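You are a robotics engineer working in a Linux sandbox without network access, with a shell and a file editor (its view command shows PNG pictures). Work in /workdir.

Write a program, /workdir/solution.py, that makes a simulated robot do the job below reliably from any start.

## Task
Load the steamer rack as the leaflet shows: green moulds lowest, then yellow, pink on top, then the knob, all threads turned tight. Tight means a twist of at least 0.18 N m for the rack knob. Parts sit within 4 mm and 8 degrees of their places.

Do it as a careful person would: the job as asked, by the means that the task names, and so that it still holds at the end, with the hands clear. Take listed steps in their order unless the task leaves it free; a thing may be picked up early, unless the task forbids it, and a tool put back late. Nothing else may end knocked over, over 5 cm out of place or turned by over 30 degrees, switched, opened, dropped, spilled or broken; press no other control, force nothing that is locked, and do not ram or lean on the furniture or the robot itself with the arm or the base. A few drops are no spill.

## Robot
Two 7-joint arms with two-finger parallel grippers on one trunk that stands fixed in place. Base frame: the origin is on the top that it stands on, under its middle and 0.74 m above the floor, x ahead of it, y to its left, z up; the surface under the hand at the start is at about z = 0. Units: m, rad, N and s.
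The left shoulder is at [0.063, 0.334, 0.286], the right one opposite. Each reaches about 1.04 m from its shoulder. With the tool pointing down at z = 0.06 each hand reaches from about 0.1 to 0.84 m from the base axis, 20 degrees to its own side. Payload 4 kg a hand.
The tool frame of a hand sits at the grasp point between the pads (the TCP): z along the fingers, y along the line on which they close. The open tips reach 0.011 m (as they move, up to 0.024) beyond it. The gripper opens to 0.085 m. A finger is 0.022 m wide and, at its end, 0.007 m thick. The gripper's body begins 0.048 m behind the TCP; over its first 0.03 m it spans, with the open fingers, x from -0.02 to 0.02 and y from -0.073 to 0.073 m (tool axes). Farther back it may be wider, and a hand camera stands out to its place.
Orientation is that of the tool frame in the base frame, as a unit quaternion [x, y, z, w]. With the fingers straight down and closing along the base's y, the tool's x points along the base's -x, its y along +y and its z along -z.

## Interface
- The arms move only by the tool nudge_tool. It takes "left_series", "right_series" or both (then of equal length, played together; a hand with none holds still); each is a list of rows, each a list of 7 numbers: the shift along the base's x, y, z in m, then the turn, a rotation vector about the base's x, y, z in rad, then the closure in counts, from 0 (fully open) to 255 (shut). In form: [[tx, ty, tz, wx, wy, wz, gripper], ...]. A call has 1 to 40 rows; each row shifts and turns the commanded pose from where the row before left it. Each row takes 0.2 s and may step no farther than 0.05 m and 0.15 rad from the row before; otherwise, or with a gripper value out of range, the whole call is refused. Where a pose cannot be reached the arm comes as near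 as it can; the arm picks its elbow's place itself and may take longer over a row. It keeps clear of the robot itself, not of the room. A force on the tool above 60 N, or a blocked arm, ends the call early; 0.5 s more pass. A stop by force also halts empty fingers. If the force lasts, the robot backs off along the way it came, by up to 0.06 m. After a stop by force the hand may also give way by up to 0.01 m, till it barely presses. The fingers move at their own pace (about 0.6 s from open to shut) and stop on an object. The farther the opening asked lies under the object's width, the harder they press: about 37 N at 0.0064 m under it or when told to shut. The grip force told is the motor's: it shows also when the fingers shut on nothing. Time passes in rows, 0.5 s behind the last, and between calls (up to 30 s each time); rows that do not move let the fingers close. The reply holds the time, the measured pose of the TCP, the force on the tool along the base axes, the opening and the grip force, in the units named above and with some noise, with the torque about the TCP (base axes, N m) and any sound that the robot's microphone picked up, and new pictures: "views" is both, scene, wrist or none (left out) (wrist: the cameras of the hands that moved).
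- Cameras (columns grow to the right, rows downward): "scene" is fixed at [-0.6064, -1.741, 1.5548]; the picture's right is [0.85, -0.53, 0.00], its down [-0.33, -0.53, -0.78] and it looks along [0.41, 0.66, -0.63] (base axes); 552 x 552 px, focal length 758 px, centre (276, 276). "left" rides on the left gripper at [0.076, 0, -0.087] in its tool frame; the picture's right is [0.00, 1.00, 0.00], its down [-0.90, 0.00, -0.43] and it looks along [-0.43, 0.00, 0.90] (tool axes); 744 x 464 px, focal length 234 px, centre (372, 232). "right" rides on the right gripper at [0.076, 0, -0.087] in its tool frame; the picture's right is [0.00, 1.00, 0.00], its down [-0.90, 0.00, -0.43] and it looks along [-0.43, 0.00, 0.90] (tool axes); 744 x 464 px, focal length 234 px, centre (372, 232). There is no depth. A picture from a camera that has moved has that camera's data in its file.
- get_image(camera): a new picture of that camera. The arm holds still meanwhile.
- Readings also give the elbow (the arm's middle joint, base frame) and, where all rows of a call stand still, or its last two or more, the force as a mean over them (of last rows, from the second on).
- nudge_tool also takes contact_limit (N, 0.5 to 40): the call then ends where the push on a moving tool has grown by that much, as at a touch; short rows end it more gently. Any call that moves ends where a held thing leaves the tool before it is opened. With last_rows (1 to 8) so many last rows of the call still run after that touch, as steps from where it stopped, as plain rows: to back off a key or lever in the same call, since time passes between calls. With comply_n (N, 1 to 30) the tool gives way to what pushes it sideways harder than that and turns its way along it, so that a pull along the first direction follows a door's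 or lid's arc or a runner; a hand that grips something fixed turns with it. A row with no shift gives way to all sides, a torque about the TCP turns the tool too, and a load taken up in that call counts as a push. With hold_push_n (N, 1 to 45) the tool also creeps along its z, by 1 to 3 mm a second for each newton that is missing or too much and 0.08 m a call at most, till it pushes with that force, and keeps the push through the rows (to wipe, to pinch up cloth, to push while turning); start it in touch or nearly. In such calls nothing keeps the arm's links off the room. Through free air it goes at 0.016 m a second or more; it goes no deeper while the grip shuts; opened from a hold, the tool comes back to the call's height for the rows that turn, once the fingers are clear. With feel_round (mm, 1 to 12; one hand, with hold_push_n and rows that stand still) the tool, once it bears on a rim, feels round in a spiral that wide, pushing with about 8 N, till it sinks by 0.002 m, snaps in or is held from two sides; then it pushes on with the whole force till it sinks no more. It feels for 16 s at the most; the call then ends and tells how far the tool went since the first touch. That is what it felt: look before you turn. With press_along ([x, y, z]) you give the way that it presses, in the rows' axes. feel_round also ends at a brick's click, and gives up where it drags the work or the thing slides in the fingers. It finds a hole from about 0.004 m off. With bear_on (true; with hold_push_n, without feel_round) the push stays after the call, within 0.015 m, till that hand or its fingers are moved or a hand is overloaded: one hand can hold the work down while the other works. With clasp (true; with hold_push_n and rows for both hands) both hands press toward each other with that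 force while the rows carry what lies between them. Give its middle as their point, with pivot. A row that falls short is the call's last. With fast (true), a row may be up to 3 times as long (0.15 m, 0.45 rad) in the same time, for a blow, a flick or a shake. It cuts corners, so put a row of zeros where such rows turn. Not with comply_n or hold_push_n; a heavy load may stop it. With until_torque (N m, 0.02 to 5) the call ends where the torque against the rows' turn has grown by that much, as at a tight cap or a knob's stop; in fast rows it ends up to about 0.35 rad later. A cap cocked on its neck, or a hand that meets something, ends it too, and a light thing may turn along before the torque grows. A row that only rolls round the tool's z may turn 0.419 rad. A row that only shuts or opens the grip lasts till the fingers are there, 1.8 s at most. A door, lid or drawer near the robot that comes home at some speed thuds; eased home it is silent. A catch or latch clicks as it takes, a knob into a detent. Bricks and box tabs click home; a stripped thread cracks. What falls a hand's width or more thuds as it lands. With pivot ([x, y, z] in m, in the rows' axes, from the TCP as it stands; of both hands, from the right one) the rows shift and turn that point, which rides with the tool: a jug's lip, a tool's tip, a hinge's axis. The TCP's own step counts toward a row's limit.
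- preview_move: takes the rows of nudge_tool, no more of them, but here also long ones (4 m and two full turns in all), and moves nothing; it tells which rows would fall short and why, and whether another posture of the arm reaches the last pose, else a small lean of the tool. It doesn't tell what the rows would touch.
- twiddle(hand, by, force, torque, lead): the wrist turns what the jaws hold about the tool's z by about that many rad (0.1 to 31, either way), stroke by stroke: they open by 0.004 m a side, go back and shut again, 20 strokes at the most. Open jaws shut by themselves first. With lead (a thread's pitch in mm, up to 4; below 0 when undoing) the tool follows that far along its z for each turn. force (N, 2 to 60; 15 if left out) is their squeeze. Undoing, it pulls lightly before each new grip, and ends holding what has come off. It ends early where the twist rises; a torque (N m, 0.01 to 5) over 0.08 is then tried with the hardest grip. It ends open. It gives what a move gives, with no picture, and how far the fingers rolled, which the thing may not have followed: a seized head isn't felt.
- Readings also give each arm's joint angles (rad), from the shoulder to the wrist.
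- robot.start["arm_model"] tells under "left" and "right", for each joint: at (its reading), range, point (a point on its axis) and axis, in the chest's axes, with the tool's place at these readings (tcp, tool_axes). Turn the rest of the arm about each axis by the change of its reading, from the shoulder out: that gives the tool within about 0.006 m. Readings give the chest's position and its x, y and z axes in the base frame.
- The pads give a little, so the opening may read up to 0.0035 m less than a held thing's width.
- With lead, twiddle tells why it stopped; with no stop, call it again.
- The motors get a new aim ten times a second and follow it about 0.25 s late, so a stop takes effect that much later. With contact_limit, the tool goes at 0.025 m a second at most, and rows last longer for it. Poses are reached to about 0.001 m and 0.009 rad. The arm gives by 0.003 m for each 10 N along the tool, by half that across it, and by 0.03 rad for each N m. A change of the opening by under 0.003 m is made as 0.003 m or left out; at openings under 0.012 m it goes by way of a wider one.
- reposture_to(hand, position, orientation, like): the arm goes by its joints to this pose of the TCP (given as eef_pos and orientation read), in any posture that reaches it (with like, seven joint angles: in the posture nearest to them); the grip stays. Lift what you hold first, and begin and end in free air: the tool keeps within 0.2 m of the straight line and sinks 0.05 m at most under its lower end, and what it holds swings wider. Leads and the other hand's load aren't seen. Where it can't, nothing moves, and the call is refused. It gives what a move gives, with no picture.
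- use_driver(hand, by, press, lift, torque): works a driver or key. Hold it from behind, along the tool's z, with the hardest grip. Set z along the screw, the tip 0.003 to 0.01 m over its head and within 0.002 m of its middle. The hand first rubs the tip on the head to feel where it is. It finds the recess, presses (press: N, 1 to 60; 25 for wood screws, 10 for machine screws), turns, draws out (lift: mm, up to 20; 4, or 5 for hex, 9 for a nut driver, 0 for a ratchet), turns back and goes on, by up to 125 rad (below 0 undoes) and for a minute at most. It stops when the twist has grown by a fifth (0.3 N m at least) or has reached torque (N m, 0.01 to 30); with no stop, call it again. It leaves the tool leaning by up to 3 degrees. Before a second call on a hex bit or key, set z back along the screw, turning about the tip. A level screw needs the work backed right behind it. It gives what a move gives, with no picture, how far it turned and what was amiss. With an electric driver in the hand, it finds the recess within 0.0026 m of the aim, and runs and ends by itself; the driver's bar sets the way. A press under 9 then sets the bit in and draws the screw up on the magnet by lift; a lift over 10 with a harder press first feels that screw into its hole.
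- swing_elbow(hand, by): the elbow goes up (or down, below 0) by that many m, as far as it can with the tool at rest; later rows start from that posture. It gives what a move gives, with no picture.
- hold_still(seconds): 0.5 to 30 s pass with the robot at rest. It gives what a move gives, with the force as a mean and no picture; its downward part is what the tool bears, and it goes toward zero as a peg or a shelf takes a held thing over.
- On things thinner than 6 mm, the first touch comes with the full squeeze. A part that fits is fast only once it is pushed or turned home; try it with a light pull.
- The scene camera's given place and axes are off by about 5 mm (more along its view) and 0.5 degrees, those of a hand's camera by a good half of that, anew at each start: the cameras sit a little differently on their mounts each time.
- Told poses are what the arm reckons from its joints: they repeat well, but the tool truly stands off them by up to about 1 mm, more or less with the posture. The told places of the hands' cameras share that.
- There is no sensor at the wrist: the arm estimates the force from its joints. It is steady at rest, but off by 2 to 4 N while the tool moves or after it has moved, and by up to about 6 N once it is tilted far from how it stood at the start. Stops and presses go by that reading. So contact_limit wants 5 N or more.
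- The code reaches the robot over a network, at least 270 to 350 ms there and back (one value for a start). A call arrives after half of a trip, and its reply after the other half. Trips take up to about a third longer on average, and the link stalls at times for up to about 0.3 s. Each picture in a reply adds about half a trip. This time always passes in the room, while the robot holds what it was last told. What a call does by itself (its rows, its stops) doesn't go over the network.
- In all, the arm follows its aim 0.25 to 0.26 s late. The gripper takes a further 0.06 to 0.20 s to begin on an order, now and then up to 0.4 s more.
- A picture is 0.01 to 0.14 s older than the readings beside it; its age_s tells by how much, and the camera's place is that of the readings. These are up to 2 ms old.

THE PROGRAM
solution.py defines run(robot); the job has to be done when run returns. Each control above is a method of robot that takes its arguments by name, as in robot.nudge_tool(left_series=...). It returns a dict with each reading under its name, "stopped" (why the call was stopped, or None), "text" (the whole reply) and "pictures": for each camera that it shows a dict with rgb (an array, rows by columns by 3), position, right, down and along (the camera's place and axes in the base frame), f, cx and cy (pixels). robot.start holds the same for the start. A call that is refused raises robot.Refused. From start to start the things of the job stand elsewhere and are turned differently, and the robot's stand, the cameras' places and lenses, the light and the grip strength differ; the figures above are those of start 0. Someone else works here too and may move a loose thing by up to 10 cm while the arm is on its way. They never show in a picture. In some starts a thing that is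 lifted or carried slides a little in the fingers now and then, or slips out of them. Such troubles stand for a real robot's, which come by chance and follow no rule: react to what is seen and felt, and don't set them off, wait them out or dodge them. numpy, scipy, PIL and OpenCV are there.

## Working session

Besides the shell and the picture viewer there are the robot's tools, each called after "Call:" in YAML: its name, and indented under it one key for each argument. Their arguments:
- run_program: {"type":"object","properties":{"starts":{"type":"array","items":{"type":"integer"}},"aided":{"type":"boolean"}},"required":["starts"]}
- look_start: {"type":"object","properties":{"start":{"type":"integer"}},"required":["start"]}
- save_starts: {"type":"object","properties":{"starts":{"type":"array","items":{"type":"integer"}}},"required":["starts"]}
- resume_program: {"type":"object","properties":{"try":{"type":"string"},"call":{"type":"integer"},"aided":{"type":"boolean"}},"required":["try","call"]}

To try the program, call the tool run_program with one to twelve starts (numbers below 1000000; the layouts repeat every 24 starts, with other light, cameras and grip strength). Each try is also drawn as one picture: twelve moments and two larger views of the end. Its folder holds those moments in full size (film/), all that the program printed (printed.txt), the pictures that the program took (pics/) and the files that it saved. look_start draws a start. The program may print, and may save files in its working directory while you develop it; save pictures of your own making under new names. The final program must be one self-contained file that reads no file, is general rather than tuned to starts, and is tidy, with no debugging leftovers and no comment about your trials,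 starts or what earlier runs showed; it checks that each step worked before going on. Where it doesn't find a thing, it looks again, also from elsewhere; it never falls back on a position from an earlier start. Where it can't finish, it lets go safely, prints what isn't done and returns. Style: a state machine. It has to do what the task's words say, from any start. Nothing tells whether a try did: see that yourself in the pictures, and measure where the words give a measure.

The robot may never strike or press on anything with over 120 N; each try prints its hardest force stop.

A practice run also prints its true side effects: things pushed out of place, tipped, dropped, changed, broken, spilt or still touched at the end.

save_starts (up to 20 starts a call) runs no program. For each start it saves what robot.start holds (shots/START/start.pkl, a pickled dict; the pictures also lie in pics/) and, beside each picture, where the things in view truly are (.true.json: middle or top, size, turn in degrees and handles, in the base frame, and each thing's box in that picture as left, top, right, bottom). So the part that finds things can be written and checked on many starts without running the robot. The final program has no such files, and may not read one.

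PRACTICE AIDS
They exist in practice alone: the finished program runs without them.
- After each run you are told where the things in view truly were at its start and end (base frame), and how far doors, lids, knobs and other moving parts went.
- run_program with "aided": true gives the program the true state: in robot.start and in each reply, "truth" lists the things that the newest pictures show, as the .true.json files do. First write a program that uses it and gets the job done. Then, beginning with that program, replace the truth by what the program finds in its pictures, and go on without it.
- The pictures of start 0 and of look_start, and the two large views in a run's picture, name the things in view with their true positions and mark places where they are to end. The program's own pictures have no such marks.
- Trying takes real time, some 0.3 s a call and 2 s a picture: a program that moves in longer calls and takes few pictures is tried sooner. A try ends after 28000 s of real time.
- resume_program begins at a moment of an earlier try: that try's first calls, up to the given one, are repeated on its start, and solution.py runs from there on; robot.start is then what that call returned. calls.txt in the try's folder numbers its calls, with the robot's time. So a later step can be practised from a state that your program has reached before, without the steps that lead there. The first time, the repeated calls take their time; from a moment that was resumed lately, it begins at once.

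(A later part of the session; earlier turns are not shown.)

```bash
cd /workdir; cat src/c_arm.py
```

```text
# ------------------------------------------------------------------------------- moving an arm

ARM_MARGIN = 0.012                                   # least distance of a link from anything
JOINT_MARGIN = 0.22                                  # least angle left to a joint limit
LEAST_AGILITY = 0.055
BOLD = 0.3                                           # the ease by which margins are cut where there is no other way
MOST_LEEWAY = 0.32                                   # and by which they give, when the arm has strayed from its plan
AMPLE = 0.7                                          # more ease than this is no better
SWING_COST = 0.04
CRUISE = ROD_TOP + 0.055                             # the empty hand travels at least this high
COURSES = ("round", "wide", "straight")
PARKING = {"left": ((0.28, 0.5), (0.34, 0.29), (0.27, 0.3)), "right": ((0.13, -0.61), (0.1, -0.56))}

STRIDE = np.array([0.14, 0.14, 0.06, 0.75, 0.3])     # the longest leg of a detour
DETOUR_BOUNDS = (-0.1, -0.7, 0.17, -np.inf, -0.3), (0.52, 0.55, 0.36, np.inf, 1.0)


@dataclass
class Reach:
    """Postures that the arm can be in at the end of some legs.  Each has what it costs to get
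    there, the number of the posture that it set out from, and the elbow's rise before each leg."""
    q: np.ndarray
    cost: np.ndarray
    origin: np.ndarray
    rises: np.ndarray

    @classmethod
    def of(cls, q, cost=0.0):
        q = np.atleast_2d(q)
        return cls(q, np.zeros(len(q)) + cost, np.arange(len(q)), np.zeros((len(q), 0)))

    def take(self, which):
        return Reach(self.q[which], self.cost[which], self.origin[which], self.rises[which])

    def thinned(self):
        """Without the postures that are close to a cheaper one."""
        kept, left = [], np.argsort(self.cost)
        while len(left):
            kept.append(left[0])
            left = left[length(self.q[left] - self.q[left[0]]) > 0.14]
        return self.take(kept)


@dataclass
class Aim:
    """A pose for the empty hand, the legs that are to follow, and the postures there that allow them."""
    pose: np.ndarray
    onward: list
    postures: np.ndarray
    cost: float
    purpose: object = None


@dataclass
class Way:
    aim: Aim
    legs: list
    cost: float


def apart(postures, others):
    """How far each posture is from each of the others; the joints that carry the arm count most."""
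    weights = (1.5, 4, 0.7, 2.5, 0.3, 0.5, 0.2)
    return cdist(postures * weights, others * weights)


def most_novel(postures, known, count):
    """The numbers of those postures that are most unlike the known ones and each other."""
    novelty, chosen = apart(postures, known).min(1), []
    while len(chosen) < min(count, len(postures)):
        chosen.append(novelty.argmax())
        novelty = np.minimum(novelty, apart(postures, postures[chosen[-1:]])[:, 0])
    return chosen


def legs_of(path):
    """Cuts a path of the hand into short legs, between which the elbow may be swung."""
    poses = resample(path, 0.035, 0.15)
    cuts = np.linspace(0, len(poses) - 1, math.ceil((len(poses) - 1) / 5) + 1).round().astype(int)
    return [poses[a:b + 1] for a, b in zip(cuts, cuts[1:])]


def upright_midway(path):
    """The same path with the hand held upright in its middle, where it then rolls more easily."""
    return np.c_[path[:, :4], path[:, 4] * np.clip(np.abs(np.linspace(-2.5, 2.5, len(path))) - 1, 0, 1)]


def strain(ease):
    return np.maximum(AMPLE - ease, 0) ** 2


def legs_between(poses):
    return [resample(ends, 0.035, 0.15) for ends in zip(poses, poses[1:])]


class Detours:
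    """A tree of routes for the empty hand, which branch out from the postures of some aims.

    They unwind a joint, or bring the elbow over the top of its circle, which no swing does."""

    def __init__(self, arm, aims, posts):
        self.arm, self.posts = arm, posts
        self.aims = [aim for aim in aims for _ in aim.postures]
        self.routes = [aim.pose[None] for aim in self.aims]
        self.q, self.cost = np.vstack([aim.postures for aim in aims]), np.array([aim.cost for aim in self.aims])
        self.staleness = np.zeros(len(self.q))

    def grow(self, wanted):
        """Adds random legs to the routes that end near the wanted postures or in new ground."""
        arm, posts, draw = self.arm, self.posts, self.arm.draw
        parents = np.argsort(self.staleness)[:25]
        self.staleness[parents] += 0.5
        reach = Reach.of(self.q[parents], self.cost[parents])
        least = arm.outset(reach, posts) if len(self.q) < 50 else 0.05
        reach = arm.swung(reach, posts, least, 0)
        reach = reach.take(draw.integers(len(reach.q), size=600))
        starts = np.array([self.routes[k][-1] for k in parents[reach.origin]])
        ends = np.clip(starts + STRIDE * draw.uniform(-1, 1, starts.shape), *DETOUR_BOUNDS)
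        reach, free = arm.followed(reach, np.linspace(starts, ends, 6), posts, least)
        kept = np.flatnonzero(free)[most_novel(reach.q[free], self.q, 90)]
        kept = kept[arm.passes(np.linspace(starts[kept], ends[kept], 12), posts)]
        reach = reach.take(kept)
        self.aims += [self.aims[k] for k in parents[reach.origin]]
        self.routes += [np.vstack([self.routes[k], end]) for k, end in zip(parents[reach.origin], ends[kept])]
        self.staleness = np.r_[self.staleness, apart(reach.q, wanted).min(1) - 3 * apart(reach.q, self.q).min(1)]
        self.q, self.cost = np.vstack([self.q, reach.q]), np.r_[self.cost, reach.cost]
        return np.arange(len(self.q) - len(kept), len(self.q))


class Arm:
    """One arm: its readings, its clearance in the room, and its moves.

    The hand goes exactly along the rows that it is given, while the elbow drifts along.  The shelf
    is too low for the elbow, so it is swung aside, with the hand at rest, wherever that is needed."""

    def __init__(self, robot, side, readings, room):
        self.robot, self.side, self.readings, self.room = robot, side, readings, room
        self.kin = Kinematics(robot.start["arm_model"][side], np.array(robot.start["chest position"]))
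        self.column = (*self.kin.shoulder[:2], 0.05, 0, 0.34)
        self.housing = (*self.kin.shoulder[:2], 0.08, 0.18, 0.34)      # of the shoulder, whichever way it is turned
        self.other = None
        self.aim = self.position, self.axes          # the commanded pose
        self.closure = 0
        self.mount = np.zeros(6)                     # the camera's true place on its mount
        self.boldness = 0.0                          # of the way that it is on
        self.shunned = []                            # grips that have not worked
        self.draw = np.random.default_rng(0)

    @property
    def q(self):
        return np.array(self.readings[self.side + "_joint angles"])

    @property
    def position(self):
        return np.array(self.readings[self.side + "_eef_pos"])

    @property
    def axes(self):
        return Rotation.from_quat(self.readings[self.side + "_orientation"]).as_matrix()

    @property
    def opening(self):
        return self.readings[self.side + "_opening"]

    @property
    def pose(self):
        """The commanded pose as (x, y, z, azimuth, tilt)."""
        position, axes = self.aim
        azimuth = bearing(axes[:, 1]) - math.pi / 2
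        return np.r_[position, azimuth, math.atan2(-axes[:2, 2] @ heading(azimuth), -axes[2, 2])]

    @property
    def grip_force(self):
        return self.readings[self.side + "_finger_force"]

    def holds(self, width):
        return self.grip_force > 2 and abs(self.opening - width) < 0.008

    # -- clearance

    def outline(self):
        """A few balls that cover the whole arm as it stands now."""
        links, tcp, tool = self.kin.links(self.q)
        hand = np.vstack([WRIST_BALLS, BRACKET_BALLS, (0, 0.035, -0.06, 0.045), (0, -0.035, -0.06, 0.045),
                          (0, 0, -0.01, 0.055)])
        return np.vstack([links, carried(hand, tcp, tool)])

    def surroundings_gap(self, balls, posts):
        return np.minimum.reduce([self.room.gap(balls), ball_gap(balls, self.other.outline()),
                                  post_gap(balls, [self.column, self.other.column, self.other.housing, *posts])])

    def eases(self, q, posts):
        """How freely each joint and each piece of arm and wrist stands in these postures.

        Below 0 a margin is broken."""
        valid = np.isfinite(q).all(-1)
        links, tcp, tool = self.kin.links(q[valid])
        wrist = carried(WRIST_BALLS, tcp, tool)
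        gaps = np.minimum(
            self.surroundings_gap(np.concatenate([links, wrist], -2), [post for post in posts if post[4] > 0.1]),
            np.c_[links[..., 2] - links[..., 3] - Room.CLUTTER, ball_gap(wrist, links[:, :3])])
        slack = self.kin.slack(q[valid]) - JOINT_MARGIN
        untangled = np.minimum(slack[:, [2, 4]].min(1) / 1.4, AMPLE + q[valid, 1] * self.kin.sense[1])
        eases = np.full(valid.shape + (9 + gaps.shape[1],), -10.0)
        eases[valid] = np.c_[slack / 0.25, np.maximum(untangled, 0.2),
                             (self.kin.agility(q[valid]) - LEAST_AGILITY) / 0.06, (gaps - ARM_MARGIN) / 0.03]
        return eases + self.boldness

    def standing_ease(self, poses, posts):
        """The ease at each pose with the best place of the elbow, however the rolling joints are wound."""
        return np.delete(self.eases(self.kin.postures(poses), posts), [0, 2, 4, 6, 7], -1).min(-1).max(-1)

    def hand_gap(self, poses, opening, posts, load=()):
        """The clearance of the fingers, and of what they hold, at each pose."""
        balls = np.vstack([finger_balls(opening), BRACKET_BALLS, *load])
        return self.surroundings_gap(carried(balls, poses[..., :3], tool_axes(poses)), posts).min(-1)

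    # -- planning

    def aim_at(self, pose, onward, cost, posts, purpose=None):
        """The aim, if any posture at this pose lets the arm go on along the legs."""
        q = self.kin.postures(pose[None])[0]
        q = np.vstack([q, q * (1, -1, 1, 1, 1, 1, 1) + (math.pi, 0, math.pi, 0, 0, 0, 0)])
        if self.q[5] * self.kin.sense[5] < 0:        # the wrist is bent the other way
            q = np.vstack([q, q * (1, 1, 1, 1, 1, -1, 1) + (0, 0, 0, 0, math.pi, 0, math.pi)])
        q = wrap(q[self.eases(wrap(q), posts).min(-1) >= 0])
        end = len(q) and self.rehearse(Reach.of(q), onward, posts)
        return Aim(pose, onward, q[np.unique(end.origin)], cost, purpose) if end else None

    def outset(self, reach, posts):
        """The least eases for the first legs: what stands too tight may stay so, but get no worse."""
        return np.minimum(self.eases(reach.q, posts).max(0) - 0.05, 0)

    def swung(self, reach, posts, least, leeway):
        """These postures, and all that a swing of the elbow leads to."""
        q = self.kin.swings(reach.q, leeway)[1:]
        eases, rises = self.eases(q, posts), self.kin.elbow_height(q) - self.kin.elbow_height(reach.q)
        costs = SWING_COST * (1 + (np.abs(rises) < 0.02)) + 0.1 * np.abs(rises) + 0.2 * np.maximum.accumulate(strain(eases.min(-1)))
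        worth = np.logical_and.accumulate((eases >= least).all(-1)) & (np.abs(rises) > 0.012)
        before, none = reach.take(np.r_[np.arange(len(reach.q)), np.nonzero(worth)[2]]), 0 * reach.cost
        return Reach(np.vstack([reach.q, q[worth]]), before.cost + np.r_[none, costs[worth]], before.origin,
                     np.column_stack([before.rises, np.r_[none, rises[worth]]]))

    def followed(self, reach, leg, posts, least):
        """Where a leg takes these postures, and which of them have room all along it."""
        track = self.kin.follow(reach.q, leg)
        eases = self.eases(track, posts)
        return (replace(reach, q=track[-1], cost=reach.cost + 0.005 * len(leg) + strain(eases.min(-1)).mean(0)),
                (eases >= least).all((0, 2)))

    def rehearse(self, reach, legs, posts, leeway=0.0):
        """Plays legs through on the model, with every swing before each; None if there is no way."""
        outset = self.outset(reach, posts)
        for count, leg in enumerate(legs):
            least = np.minimum(outset * (count < 2), -leeway)
            reach, free = self.followed(self.swung(reach, posts, least, leeway).thinned(), leg, posts, least)
            if not free.any():
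                return None
            reach = reach.take(free)
        return reach

    def bearing_change(self, start, end):
        """By how much the arm turns about its column between two places."""
        return bearing(end[:2] - self.kin.shoulder[:2]) - bearing(start[:2] - self.kin.shoulder[:2])

    def winding(self, twist):
        """About how far the last joint turns, if the hand is turned by this much against the arm."""
        return -self.kin.sense[6] * twist

    def path(self, start, end, level, ramp, course):
        """A path of the hand between two poses: straight, round the arm's column, or wider round it.

        Over the share `ramp` of the way at each end the hand goes to and from the level."""
        share = np.linspace(0, 1, 10)
        path = start + share[:, None] * (end - start)
        if course != "straight":
            column = self.kin.shoulder[:2]
            radius = np.interp(share, (0, 1), length(path[[0, -1], :2] - column))
            radius += 0.09 * np.sin(math.pi * share) * (course == "wide")
            angle = bearing(start[:2] - column) + share * self.bearing_change(start, end)
            path[:, :2] = column + radius[:, None] * heading(angle)
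        path[:, 2] = np.interp(share, (0, ramp, 1 - ramp, 1), (start[2], level, level, end[2])) if ramp else level
        return np.vstack([start, path, end])

    def passes(self, paths, posts):
        """Whether the empty hand has room along these paths, given by their poses along the first axis."""
        least = min(ARM_MARGIN, self.hand_gap(self.pose, self.opening, posts) - 0.002)
        return self.hand_gap(paths, self.opening, posts).min(0) >= least

    def plain_paths(self, start, end, posts, least_ease):
        """Those of the usual paths between two poses that seem to have room for the empty hand."""
        for ramp in (1 / 3, 0):
            for course in COURSES:
                path = self.path(start, end, max(CRUISE, (start[2] + end[2]) / 2), ramp, course)
                rolling = abs(end[3] - start[3] - self.bearing_change(start, end)) > 1 and min(start[4], end[4]) > 0.2
                for path in (upright_midway(path), path) if rolling else (path,):
                    if self.passes(resample(path, 0.015, 0.1), posts) and self.standing_ease(path[2:-2], posts).min() >= least_ease:
                        yield path

    def completed(self, q, route, return_route, aim, posts):
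        """The way along a route that ends in this posture, plainly on to the end of the aim's
        return route, with the wrist going either way round, and back along that."""
        reach, start, target = Reach.of(q), route[-1], return_route[-1]
        before, after = legs_between(route), legs_between(return_route[::-1])
        unturned = start[3] + self.bearing_change(start, target)
        rolls = {by: abs(q[6] + self.winding(by)) for by in wrap(target[3] - unturned) + TAU * np.arange(-1, 2)}
        for by in sorted((by for by in rolls if rolls[by] < 3.8), key=rolls.get):
            end = np.r_[target[:3], unturned + by, target[4]]
            for path in islice(self.plain_paths(start, end, posts, self.outset(reach, posts).min()), 1 if before or after else 3):
                there = self.rehearse(reach, legs_of(path), posts)
                done = there and self.rehearse(there, after + aim.onward, posts)
                if done:
                    return Way(aim, before + legs_of(path) + after, aim.cost + done.cost.min() + 0.1 * len(before))
                if there:
                    break
        return None

    def detour_to(self, aims, posts, patience):
        """Grows routes from the arm and from the aims in turn, and tries to join those that come close."""
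        out, back = Detours(self, [Aim(self.pose, [], self.q[None], 0.0)], posts), Detours(self, aims, posts)
        for count in range(patience):
            outs, backs = (np.arange(len(out.q)), back.grow(out.q)) if count % 2 else (out.grow(back.q), np.arange(len(back.q)))
            gaps = apart(out.q[outs], back.q[backs])
            guess = np.where(gaps < 2, gaps + 0.3 * (out.cost[outs, None] + back.cost[backs]), np.inf)
            for _ in range(3):
                if np.isfinite(guess).any():
                    row, column = np.unravel_index(guess.argmin(), guess.shape)
                    guess[row], guess[:, column], i, k = np.inf, np.inf, outs[row], backs[column]
                    way = self.completed(out.q[i], out.routes[i], back.routes[k], back.aims[k], posts)
                    if way:
                        return way
        return None

    def way_to(self, aims, posts, patience):
        """The cheapest way found to one of these aims, which come the likeliest first; or None."""
        tried, ways = [], []
        for aim in aims:
            tried.append(aim)
            ways += filter(None, [self.completed(self.q, self.pose[None], aim.pose[None], aim, posts)])
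            if ways and min(way.cost for way in ways) < aim.cost + 0.8 + 0.3 * len(tried):
                break
        if tried and not ways:
            return self.detour_to(tried, posts, patience)
        return min(ways, key=lambda way: way.cost, default=None)

    # -- moves

    def call(self, control, **arguments):
        try:
            self.readings.update(control(**arguments))
        except self.robot.Refused as refusal:
            raise Trouble(f"the {self.side} arm refused a move: {refusal}") from refusal
        if self.readings["stopped"]:
            self.aim = self.position, self.axes
        return self.readings["stopped"]

    def rows(self, poses):
        positions = np.vstack([self.aim[0], poses[:, :3]])
        axes = np.concatenate([self.aim[1][None], tool_axes(poses)])
        turns = Rotation.from_matrix(axes[1:] @ transposed(axes[:-1])).as_rotvec()
        return [[*map(float, row), self.closure] for row in np.hstack([np.diff(positions, axis=0), turns])]

    def glide(self, *corners, step=0.03, swing=0.13, **options):
        """Moves the tool through these poses; gives the reason if it was stopped on the way."""
        corners = np.vstack([self.pose, *corners])
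        corners[:, 3] = np.unwrap(corners[:, 3])
        poses = resample(corners, step, swing, ease=True)[1:]
        for piece in np.array_split(poses, math.ceil(len(poses) / 40)):
            rows = self.rows(piece)
            self.aim = piece[-1, :3], tool_axes(piece[-1])
            stopped = self.call(self.robot.nudge_tool, **{self.side + "_series": rows}, **options)
            if stopped:
                return stopped
        return None

    def move(self, *corners, **options):
        """A glide through free air, which has to arrive."""
        stopped = self.glide(*corners, **options)
        if stopped or length(self.position - self.aim[0]) > 0.006:
            self.aim = self.position, self.axes
            raise Trouble(f"the {self.side} hand did not arrive: {stopped or 'it fell short'}")

    def swing(self, rise):
        before = self.q
        stopped = self.call(self.robot.swing_elbow, hand=self.side, by=float(rise + math.copysign(0.003, rise)))
        if stopped or length(self.q - before) < 0.025:
            raise Trouble(f"the {self.side} elbow did not swing: {stopped or 'it fell short'}")

    def go(self, legs, posts, ahead=()):
        """Goes along these legs, and leaves the elbow where it is needed for the legs ahead."""
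        legs, swings = list(legs), 0
        while legs or ahead:
            leeways = np.linspace(0, MOST_LEEWAY - self.boldness / 2, 3)
            tries = (self.rehearse(Reach.of(self.q), [*legs, *ahead], posts, leeway) for leeway in leeways)
            reach = next(filter(None, tries), None)
            if reach is None or swings > 4:
                raise Trouble(f"the {self.side} arm has no room to go on")
            rises = reach.rises[(reach.cost + 0.05 * swings * (reach.rises[:, 0] != 0)).argmin()]
            if rises[0]:
                self.swing(rises[0])
                swings += 1
            elif legs:
                count = min(np.r_[np.flatnonzero(rises), len(legs), 4])
                self.move(*(leg[1:] for leg in legs[:count]))
                legs, swings = legs[count:], 0
            else:
                break

    def set_opening(self, opening):
        self.closure = int(np.clip(round(255 * (1 - opening / FULLY_OPEN)), 0, 255))
        self.call(self.robot.nudge_tool, **{self.side + "_series": [[0.0] * 6 + [self.closure]]})

    def grip(self, width, squeeze):
        """Shuts the fingers on a thing this wide, and a little further if they press only feebly."""
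        self.set_opening(width - squeeze)
        if self.holds(width) and self.grip_force < 12:
            self.set_opening(width - squeeze - 0.004)

    def rise(self, posts):
        """Lifts the hand straight up, clear of the parts round it."""
        pose = self.pose
        top = max([Room.CLUTTER] + [top for x, y, radius, _, top in posts if length(pose[:2] - (x, y)) < radius + 0.08])
        if pose[2] < top + 0.04:
            self.glide(raised(pose, top + 0.04 - pose[2]), contact_limit=15)

    def shot(self):
        return Shot(self, self.robot.get_image(camera=self.side)["pictures"][self.side])

    # -- places to stand

    def stand_at(self, poses, posts, dislike, patience):
        """Takes the empty hand to the least disliked of these poses that it finds a way to."""
        for self.boldness in (0.0, BOLD):
            ease = np.minimum(self.standing_ease(poses, posts), (self.hand_gap(poses, self.opening, posts) - ARM_MARGIN) / 0.03)
            order = [k for k in np.argsort(dislike + 2 * strain(ease)) if ease[k] >= 0]
            way = self.way_to(filter(None, (self.aim_at(poses[k], [], dislike[k], posts) for k in order[:6])), posts, patience)
            if way:
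                self.go(way.legs, posts)
                return
        raise Trouble(f"the {self.side} arm finds no way to where it should stand")

    def stand_over(self, eye, azimuth, posts):
        """Brings the camera to this point, looking down, with the hand near this azimuth."""
        poses = np.array([(0, 0, 0, azimuth + by, tilt) for by in np.arange(12) * TAU / 12 for tilt in (0.1, 0.3)])
        poses[:, :3] = eye - tool_axes(poses) @ CAMERA
        self.stand_at(poses, posts, np.abs(wrap(poses[:, 3] - azimuth)), 40)

    def stand_beside(self, point, bearings, posts):
        """Brings the camera to where it sees this point slantwise, from about one of these bearings."""
        choices = np.array(list(product(bearings, (0, 0.35, -0.35), (math.pi / 2, -math.pi / 2))))
        ways, azimuths = choices[:, :2].sum(1), choices.sum(1)
        poses = np.c_[point[:2] + 0.18 * heading(ways), np.full(len(ways), point[2] + 0.19), azimuths, np.full(len(ways), 0.25)]
        poses[:, :3] -= tool_axes(poses) @ CAMERA
        self.stand_at(poses, posts, np.abs(choices[:, 1]) + 0.5 * np.abs(wrap(azimuths - self.pose[3])), 40)

    def park(self, posts):
        """Folds the arm away to its own side of the table."""
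        places = np.array(PARKING[self.side])
        if length(places - self.position[:2]).min() > 0.02 or self.position[2] < CRUISE - 0.02:
            start = self.pose
            poses = np.array([(*place, CRUISE, start[3] + self.bearing_change(start, place) + by, 0)
                              for place in places for by in (0, 0.7, -0.7, 1.4, -1.4)])
            self.stand_at(poses, posts, 0.1 * np.arange(len(poses)), 150)
```

```bash
cd /workdir; cat src/b_kin.py; cat dev/dbg.py
```

```text
# ---------------------------------------------------------------------------------- kinematics

class Kinematics:
    """One arm's chain.  All methods take whole arrays of postures or poses."""

    def __init__(self, model, chest):
        self.at = np.array(model["at"])
        self.low, self.high = np.array(model["range"]).T
        points, axes = np.array(model["point"]) + chest, np.array(model["axis"])
        axes /= length(axes)[:, None]
        self.hinges = np.stack([np.c_[points, np.ones(7)], np.c_[axes, np.zeros(7)]], -1)
        self.twists = np.zeros((7, 4, 4))
        self.twists[:, :3, :3] = cross(np.eye(3), axes[:, None])
        self.twists[:, :3, 3] = cross(points, axes)
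        self.tool = np.r_[np.c_[np.array(model["tool_axes"]).T, model["tcp"] + chest], [(0, 0, 0, 1)]]
        joints, axes, tcp, self.upright_tool = self.forward(np.zeros(7))
        self.sense = np.sign(axes.sum(1))
        self.shoulder = np.r_[joints[0, :2], joints[1, 2]]
        self.upper, self.fore, self.reach = np.diff(np.r_[joints[[1, 3, 5], 2], tcp[2]])

    def forward(self, q):
        """Joint points, joint axes, TCP and tool axes."""
        angle = (q - self.at)[..., None, None]
        frames = np.eye(4) + np.sin(angle) * self.twists + (1 - np.cos(angle)) * (self.twists @ self.twists)
        for i in range(1, 7):
            frames[..., i, :, :] = frames[..., i - 1, :, :] @ frames[..., i, :, :]
        hinges, tool = frames @ self.hinges, frames[..., 6, :3, :] @ self.tool
        return hinges[..., :3, 0], hinges[..., :3, 1], tool[..., 3], tool[..., :3]

    def jacobian(self, q):
        """The tool's motion for each joint (7 by 6), the elbow's rise for each, TCP and tool axes."""
        joints, hinges, tcp, tool = self.forward(q)
        rise = cross(hinges, joints[..., 3:4, :] - joints)[..., 2] * (np.arange(7) < 3)
        return np.concatenate([cross(hinges, tcp[..., None, :] - joints), hinges], -1), rise, tcp, tool

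    def step(self, q, position, axes):
        """The least joint change towards a tool pose, as the arm itself makes it; the miss before it;
        and the joint change that lifts the elbow most with the tool at rest."""
        jacobian, rise, tcp, tool = self.jacobian(q)
        miss = np.concatenate([position - tcp, 0.5 * cross(transposed(tool), transposed(axes)).sum(-2)], -1)
        wanted = np.concatenate([miss[..., None], transposed(jacobian) @ rise[..., None]], -1)
        change = jacobian @ np.linalg.solve(transposed(jacobian) @ jacobian + 1e-6 * np.eye(6), wanted)
        return q + change[..., 0], length(miss), rise - change[..., 1]

    def follow(self, q, poses):
        """The postures that rows along these poses lead through; NaN once the arm falls short."""
        track = []
        for position, axes in zip(poses[..., :3], tool_axes(poses)):
            moved = self.step(self.step(q, position, axes)[0], position, axes)[0]
            q = np.where(np.abs(moved - q).max(-1, keepdims=True) < 0.5, moved, np.nan)
            track.append(q)
        return np.array(track)

    def swings(self, q, leeway):
        """The postures on the elbow's way down and on its way up, with the tool at rest.

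        They are NaN near the top of its circle: it stops short of it, and might leave it either way."""
        _, _, position, axes = self.forward(q)
        way, least_rate = np.array([[-1.0], [1.0]]), np.array([[0.02], [0.034]]) - 0.03 * leeway
        q, track, going, before = np.stack([q, q]), [], True, 0
        for _ in range(14):
            q, _, lift = self.step(q, position, axes)
            rate = length(lift)
            free = lift * (way / (rate + 1e-9))[..., None]
            going = going & (rate > least_rate) & ((free * before).sum(-1) >= 0)
            track.append(np.where(going[..., None], q, np.nan))
            q, before = q + 0.17 * free, free
        return np.array(track)

    def agility(self, q):
        """How far a posture is from those in which the hand cannot move in some direction."""
        jacobian = self.jacobian(q)[0]
        return np.sqrt(np.abs(np.linalg.eigvalsh(transposed(jacobian) @ jacobian)[..., 0]))

    def postures(self, poses):
        """For each pose, postures over a range of elbow places; NaN where there is none."""
        position, axes = poses[:, None, :3], tool_axes(poses)[:, None]
        span = position - self.reach * axes[..., 2] - self.shoulder
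        far = length(span)[..., None]
        along = (self.upper ** 2 - self.fore ** 2 + far ** 2) / (2 * far)
        side = cross(span, UP)
        side /= length(side)[..., None] + 1e-9
        swivel = np.radians(np.arange(-96, 97, 12))[:, None]
        ring = np.cos(swivel) * cross(side, span / far) + np.sin(swivel) * side
        elbow = span / far * along + np.sqrt(np.maximum(self.upper ** 2 - along ** 2, 0)) * ring
        q1, q2 = bearing(elbow), np.arccos(np.clip(elbow[..., 2] / length(elbow), -1, 1))
        frame = turn(2, q1) @ turn(1, q2)
        fore = (transposed(frame) @ (span - elbow)[..., None])[..., 0]
        q3, q4 = bearing(fore), np.arccos(np.clip(fore[..., 2] / length(fore), -1, 1))
        rest = transposed(frame @ turn(2, q3) @ turn(1, q4)) @ axes @ self.upright_tool.T
        q5, q6 = bearing(rest[..., 2]), np.arccos(np.clip(rest[..., 2, 2], -1, 1))
        q7 = np.arctan2(rest[..., 2, 1], -rest[..., 2, 0])
        q = np.stack([q1, q2, q3, q4, q5, q6, q7], -1) * self.sense
        moved = self.step(q, position, axes)[0]
        return np.where(np.abs(moved - q).max(-1, keepdims=True) < 0.3, moved, np.nan)

    def slack(self, q):
        """The angle that each joint has left to its limit; the elbow may go closer to being folded."""
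        return np.minimum(q - self.low, self.high + 0.1 * (np.arange(7) == 3) - q)

    def elbow_height(self, q):
        return self.forward(q)[0][..., 3, 2]

    def links(self, q):
        """Balls (x, y, z, radius) that cover upper arm, elbow and forearm, and the tool's pose."""
        joints, hinges, tcp, tool = self.forward(q)
        shoulder, elbow, wrist = (joints[..., i, None, :] for i in (1, 3, 5))
        centres = np.concatenate([shoulder + np.array([[0.4], [0.6], [0.8], [1]]) * (elbow - shoulder),
                                  elbow + np.array([[-0.04], [0.04]]) * hinges[..., 3, None, :],
                                  elbow + np.array([[0.25], [0.5], [0.75], [1]]) * (wrist - elbow)], -2)
        radii = np.broadcast_to([0.05, 0.05, 0.055, 0.065, 0.054, 0.054, 0.052, 0.048, 0.048, 0.055], centres.shape[:-1])
        return np.concatenate([centres, radii[..., None]], -1), tcp, tool


# ------------------------------------------------------------------------- the hand's own shape

CAMERA = np.array([0.076, 0.0, -0.087])              # tool frame
FULLY_OPEN = 0.085
PAD_HALF_WIDTH = 0.011
WRIST_BALLS = np.array([(0, 0, -0.25, 0.047), (0, 0, -0.2, 0.047), (0, 0, -0.145, 0.043),
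                        (0.055, 0.025, -0.17, 0.025), (0.055, -0.025, -0.17, 0.025)])
BRACKET_BALLS = np.array([(0.077, 0, -0.1, 0.022), (-0.04, 0, -0.105, 0.024)])


def finger_reach(opening):
    """How far the finger tips stand beyond the TCP: they swing out as they close."""
    return math.sqrt(0.057 ** 2 - (opening / 2 - 0.005) ** 2) - 0.0321


def finger_balls(opening):
    """Balls (x, y, z, radius) in the tool frame that cover the fingers and the palm."""
    pad, tip = opening / 2, finger_reach(opening)
    balls = [(x, pad + 0.004, tip - z, 0.004) for x in (-0.0075, 0, 0.0075)
             for z in (0.0035, 0.011, 0.019, 0.027, 0.035)]
    balls += [(0, pad + 0.008, tip - z, 0.007) for z in (0.011, 0.021, 0.031)]
    for x in (-0.011, 0, 0.011):
        balls += [(x, pad + y, tip - 0.044, 0.009) for y in (0.009, 0.022)]
        balls += [(x, y, z, 0.008) for y, z in np.linspace((pad + 0.008, tip - 0.053), (0.014, -0.08), 4)]
    for x in (-0.005, 0.005):
        balls += [(x, y, z, 0.01) for y, z in np.linspace((pad + 0.028, tip - 0.052), (0.062, -0.072), 3)]
    balls += [(0, 0.008, -0.06, 0.013), (0, 0.024, -0.076, 0.014), (0, 0.042, -0.084, 0.013)]
    balls = np.array(balls)
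    return np.vstack([balls, balls * (1, -1, 1, 1)])


def carried(balls, position, axes):
    """Tool-frame balls in the base frame, for any number of tool poses."""
    centres = position[..., None, :] + balls[:, :3] @ transposed(axes)
    return np.concatenate([centres, np.broadcast_to(balls[:, 3:], centres.shape[:-1] + (1,))], -1)


# ------------------------------------------------------------------------------------ the room

FAR = 0.06                                           # gaps wider than this need not be exact


def post_gap(balls, posts):
    """Each ball's distance from the nearest upright cylinder (x, y, radius, bottom, top)."""
    x, y, z, size = np.moveaxis(balls, -1, 0)
    gap = np.full(x.shape, FAR)
    for *middle, radius, bottom, top in posts:
        over = np.maximum(z - top, bottom - z)
        near = over - size < FAR
        if near.any():
            out, over = np.sqrt((x[near] - middle[0]) ** 2 + (y[near] - middle[1]) ** 2) - radius, over[near]
            apart = np.where((out > 0) & (over > 0), np.sqrt(out ** 2 + over ** 2), np.maximum(out, over))
            gap[near] = np.minimum(gap[near], apart - size[near])
    return gap


def ball_gap(balls, others):
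    """Each ball's distance from the nearest of the others."""
    squares = ((balls[..., :3] ** 2).sum(-1)[..., None] + (others[..., None, :, :3] ** 2).sum(-1)
               - 2 * balls[..., :3] @ transposed(others[..., :3]))
    return (np.sqrt(np.abs(squares)) - others[..., None, :, 3]).min(-1) - balls[..., 3]


class Room:
    """The shelf overhead, the two walls, the leaflet and the robot's camera mast.

    Until the trays have been seen, walls and leaflet are taken to be as near as they can be."""
    SHELF_UNDERSIDE = 0.688
    MAST = ((0, 0, 0.058, 0, 0.12), (0.025, 0, 0.04, 0.11, 0.17), (-0.06, 0, 0.05, 0.11, 0.2),
            *((0.04 - 0.235 * z, 0, 0.034, z - 0.06, z + 0.06) for z in np.arange(0.2, 0.9, 0.12)))   # it leans back
    CLUTTER = 0.06                                   # nothing loose on the table is higher
    TRAY_PLACES = np.array([(-0.047, -0.083), (-0.047, 0), (0.094, 0.083)])     # of the plates; x and y each sorted
    LAST_ROW = 0.081                                 # of the moulds, behind the shelf's front

    def __init__(self):
        self.shelf_front, self.back_wall, self.side_wall = 0.255, 0.64, 0.41
        self.leaflet_front, self.leaflet_side = 0.39, -0.08

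    def fit_round(self, parts):
        """Widens the room by what is seen: the plates' tray stands in its corner, and the leaflet
        beside that tray, behind the last row of moulds."""
        plates = np.sort([part.xy for part in parts if part.kind == "plate"], axis=0)
        if len(plates):
            x, y = (plates - self.TRAY_PLACES[-len(plates):]).min(0)
            x = max([x] + sorted(part.xy[0] - self.LAST_ROW for part in parts if part.kind == "mould")[:-2])
            self.shelf_front = max(self.shelf_front, x)
            self.back_wall = max(self.back_wall, x + 0.37)
            self.side_wall = max(self.side_wall, y + 0.31)
            self.leaflet_front = max(self.leaflet_front, x + 0.133)
            self.leaflet_side = min(self.leaflet_side, (plates - self.TRAY_PLACES[:len(plates)])[:, 1].max() - 0.37)

    def is_bare(self, xy, radius):
        """Whether a thing this wide stands here on the strip of table between its edge and the trays."""
        return -0.38 + radius < xy[0] - self.shelf_front < -0.125 - radius and length(xy) > radius + 0.08 and abs(xy[1]) < 0.45

    def gap(self, balls):
        x, y, z, radius = np.moveaxis(balls, -1, 0)
        before, below = self.shelf_front - x, self.SHELF_UNDERSIDE - z
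        shelf = np.where((before > 0) & (below > 0), np.hypot(before, below), np.maximum(before, below))
        leaflet = np.maximum.reduce([0.89 * (self.leaflet_front + 0.5 * z - x), z - 0.27, y - self.leaflet_side])
        nearest = np.minimum.reduce([shelf, leaflet, self.back_wall - x, self.side_wall - y])
        return np.minimum(nearest - radius, post_gap(balls, self.MAST))




# ---- development harness
import pickle as _pk, time as _tm, traceback as _tb
_LOG = open("log.txt", "w")
def L(*a):
    print(*a, file=_LOG, flush=True)
np.set_printoptions(precision=4, suppress=True, linewidth=200)
_N = [0, 0]; _SEEN = []; _JOB = [None]
def _shot(self):
    r = self.robot.get_image(camera=self.side); p = r["pictures"][self.side]; _N[0] += 1; _N[1] += 1
    job = _JOB[0]
    d = dict(side=self.side, picture=p, truth=r.get("truth"), mount=self.mount, readings={k: v for k, v in self.readings.items() if k not in ("pictures", "truth", "arm_model")}, state=getattr(job, "_state", ""))
    for k in ("loose", "rack"): d[k] = [(q.kind, q.xy, q.base, q.yaw, q.colour) for q in getattr(job, k)]
    d["foot"] = job.foot and job.foot.xy
    T = job.transfer
    if T: d["move"] = dict(part=(T.part.kind, T.part.xy, T.part.base, T.part.yaw, T.part.colour), goal=(T.goal.kind, T.goal.xy, T.goal.base, T.goal.yaw, T.goal.colour), pick=T.pick)
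    _pk.dump(d, open(f"s{_N[0]:03d}.pkl", "wb")); L(f"  #{_N[1]} shot s{_N[0]:03d}", self.side)
    if r.get("truth"):
        for t in r["truth"]:
            if t["name"].split()[-1] in RADIUS and t["centre"][2] < 0.03 or t["name"].endswith("foot"):
                if not any(n == t["name"] and length(np.array(c[:2]) - t["centre"][:2]) < 0.004 for n, c in _SEEN):
                    if job.foot is not None: L("    TRUTH NEW PLACE", t["name"], t["centre"], t.get("yaw"), t.get("tilt"))
                    _SEEN.append((t["name"], t["centre"]))
    if r.get("truth") and job.foot is not None:
        L("    truth near rack:", [(t["name"].split()[0][:3] + t["name"].split()[-1][:2], t["centre"], t.get("yaw"), t.get("tilt")) for t in r["truth"] if length(np.array(t.get("centre", [9, 9])[:2]) - job.foot.xy) < 0.08][-4:])
    return Shot(self, p)
Arm.shot = _shot
_call = Arm.call
def _c(self, control, **a):
    _call(self, control, **a); r = self.readings; _N[1] += 1
    rows = a.get(self.side + "_series")
    L(f"  #{_N[1]} t{r['t']} {self.side[0]} {len(rows) if rows else 'other'} {({k: v for k, v in a.items() if 'series' not in k and k not in ('position', 'orientation', 'like', 'hand')})} pos {self.position} F {r[self.side + '_contact_force']} M {r[self.side + '_moment']} open {self.opening} grip {r[self.side + '_finger_force']} q {self.q.round(2)} stop {r['stopped']}",
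      [l for l in r["text"].split("\n") if not l.startswith(("left_", "right_", "t:", "chest", "truth", "left joints allow", "right joints allow"))][:4] or "")
    _QS.append((_N[1], self.side, self.q))
    return r["stopped"]
_QS = []
Arm.call = _c
_fit = fit
def fit(shots, parts, *a, **k):
    before = [np.r_[p.xy, p.base] for p in parts]; m = _fit(shots, parts, *a, **k)
    if len(parts) == 1: L(f"  fit {parts[0].name} n{len(shots)} -> {parts[0].xy} base {parts[0].base:.4f} yaw {math.degrees(parts[0].yaw):.1f} d {((np.r_[parts[0].xy, parts[0].base] - before[0]) * 1000).round(1)} match {m.round(2)}")
    else: L(f"  fit {len(parts)} parts match {m.round(2)} mount {(shots[0].arm.mount * 1000).round(1)}")
    return m
def _wrap(name):
    f = getattr(Job, name)
    def g(self):
        _JOB[0] = self; self._state = name; t = _tm.process_time(); L(f"== {name} (rack {len(self.rack)})")
        try: n = f(self)
        except Exception as e:
            L("!! ", name, repr(e))
            if not isinstance(e, Trouble): L(_tb.format_exc())
            raise
        if name in ("choose", "take_out") and n == self.approach: T = self.way.aim.purpose; L(f"  plan {T.arm.side} {T.part.name} {T.part.xy} -> {T.goal.xy} az {np.degrees(T.pick[3]):.0f}->{np.degrees(T.place[3]):.0f} tilt {np.degrees(T.pick[4]):.0f} cost {self.way.cost:.2f} legs {len(self.way.legs)} cpu {_tm.process_time() - t:.1f}")
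        if name == "survey": L("  parts", [(p.name, p.xy.round(4).tolist()) for p in [self.foot] + self.loose if p])
        return n
    g.__name__ = name
    setattr(Job, name, g)
for _n, _f in list(vars(Job).items()):
    if callable(_f) and _n in ("survey", "choose", "approach", "grasp", "carry", "align", "seat", "release", "check", "tighten", "screw", "recover", "finish", "give_up", "put_back", "unscrew", "search", "set_down", "inspect", "take_out"): _wrap(_n)

_sr = sight_rod
def sight_rod(shot, xy, *a):
    r = _sr(shot, xy, *a); L("  rod", r, ((r - xy) * 1000).round(1)); return r
_nt = Job.notice
def _notice(self, shot):
    c = _nt(self, shot)
    if c: L("  NOTICED", [(p.name, p.xy.round(3).tolist()) for p in [self.foot] + self.loose])
    return c
Job.notice = _notice

_sd = sight_disc
def sight_disc(shot, disc, *a):
    r = _sd(shot, disc, *a); L("  disc", disc.kind, None if r is None else (((r.xy - disc.xy) * 1000).round(1), round(math.degrees(r.yaw - disc.yaw), 1))); return r
_print = print
def print(*a, **k):
    _print(*a, **k)
    if "file" not in k: _print("PRINT", *a, file=_LOG, flush=True)
_sf = Job.sight_loose
def _sight_loose(self, shot, part):
    r = _sf(self, shot, part)
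    if part.name in self.fallen: L("  LOOSE", part.name, part.xy, round(math.degrees(part.tip)), round(math.degrees(part.yaw)), "->", r and (r.xy, round(math.degrees(r.tip)), round(math.degrees(r.yaw))))
    return r
Job.sight_loose = _sight_loose
_ff = find_fallen
def find_fallen(shot, name):
    r = _ff(shot, name); L("  FALLEN", name, r and (r.xy, round(math.degrees(r.tip)), round(math.degrees(r.yaw)))); return r
```

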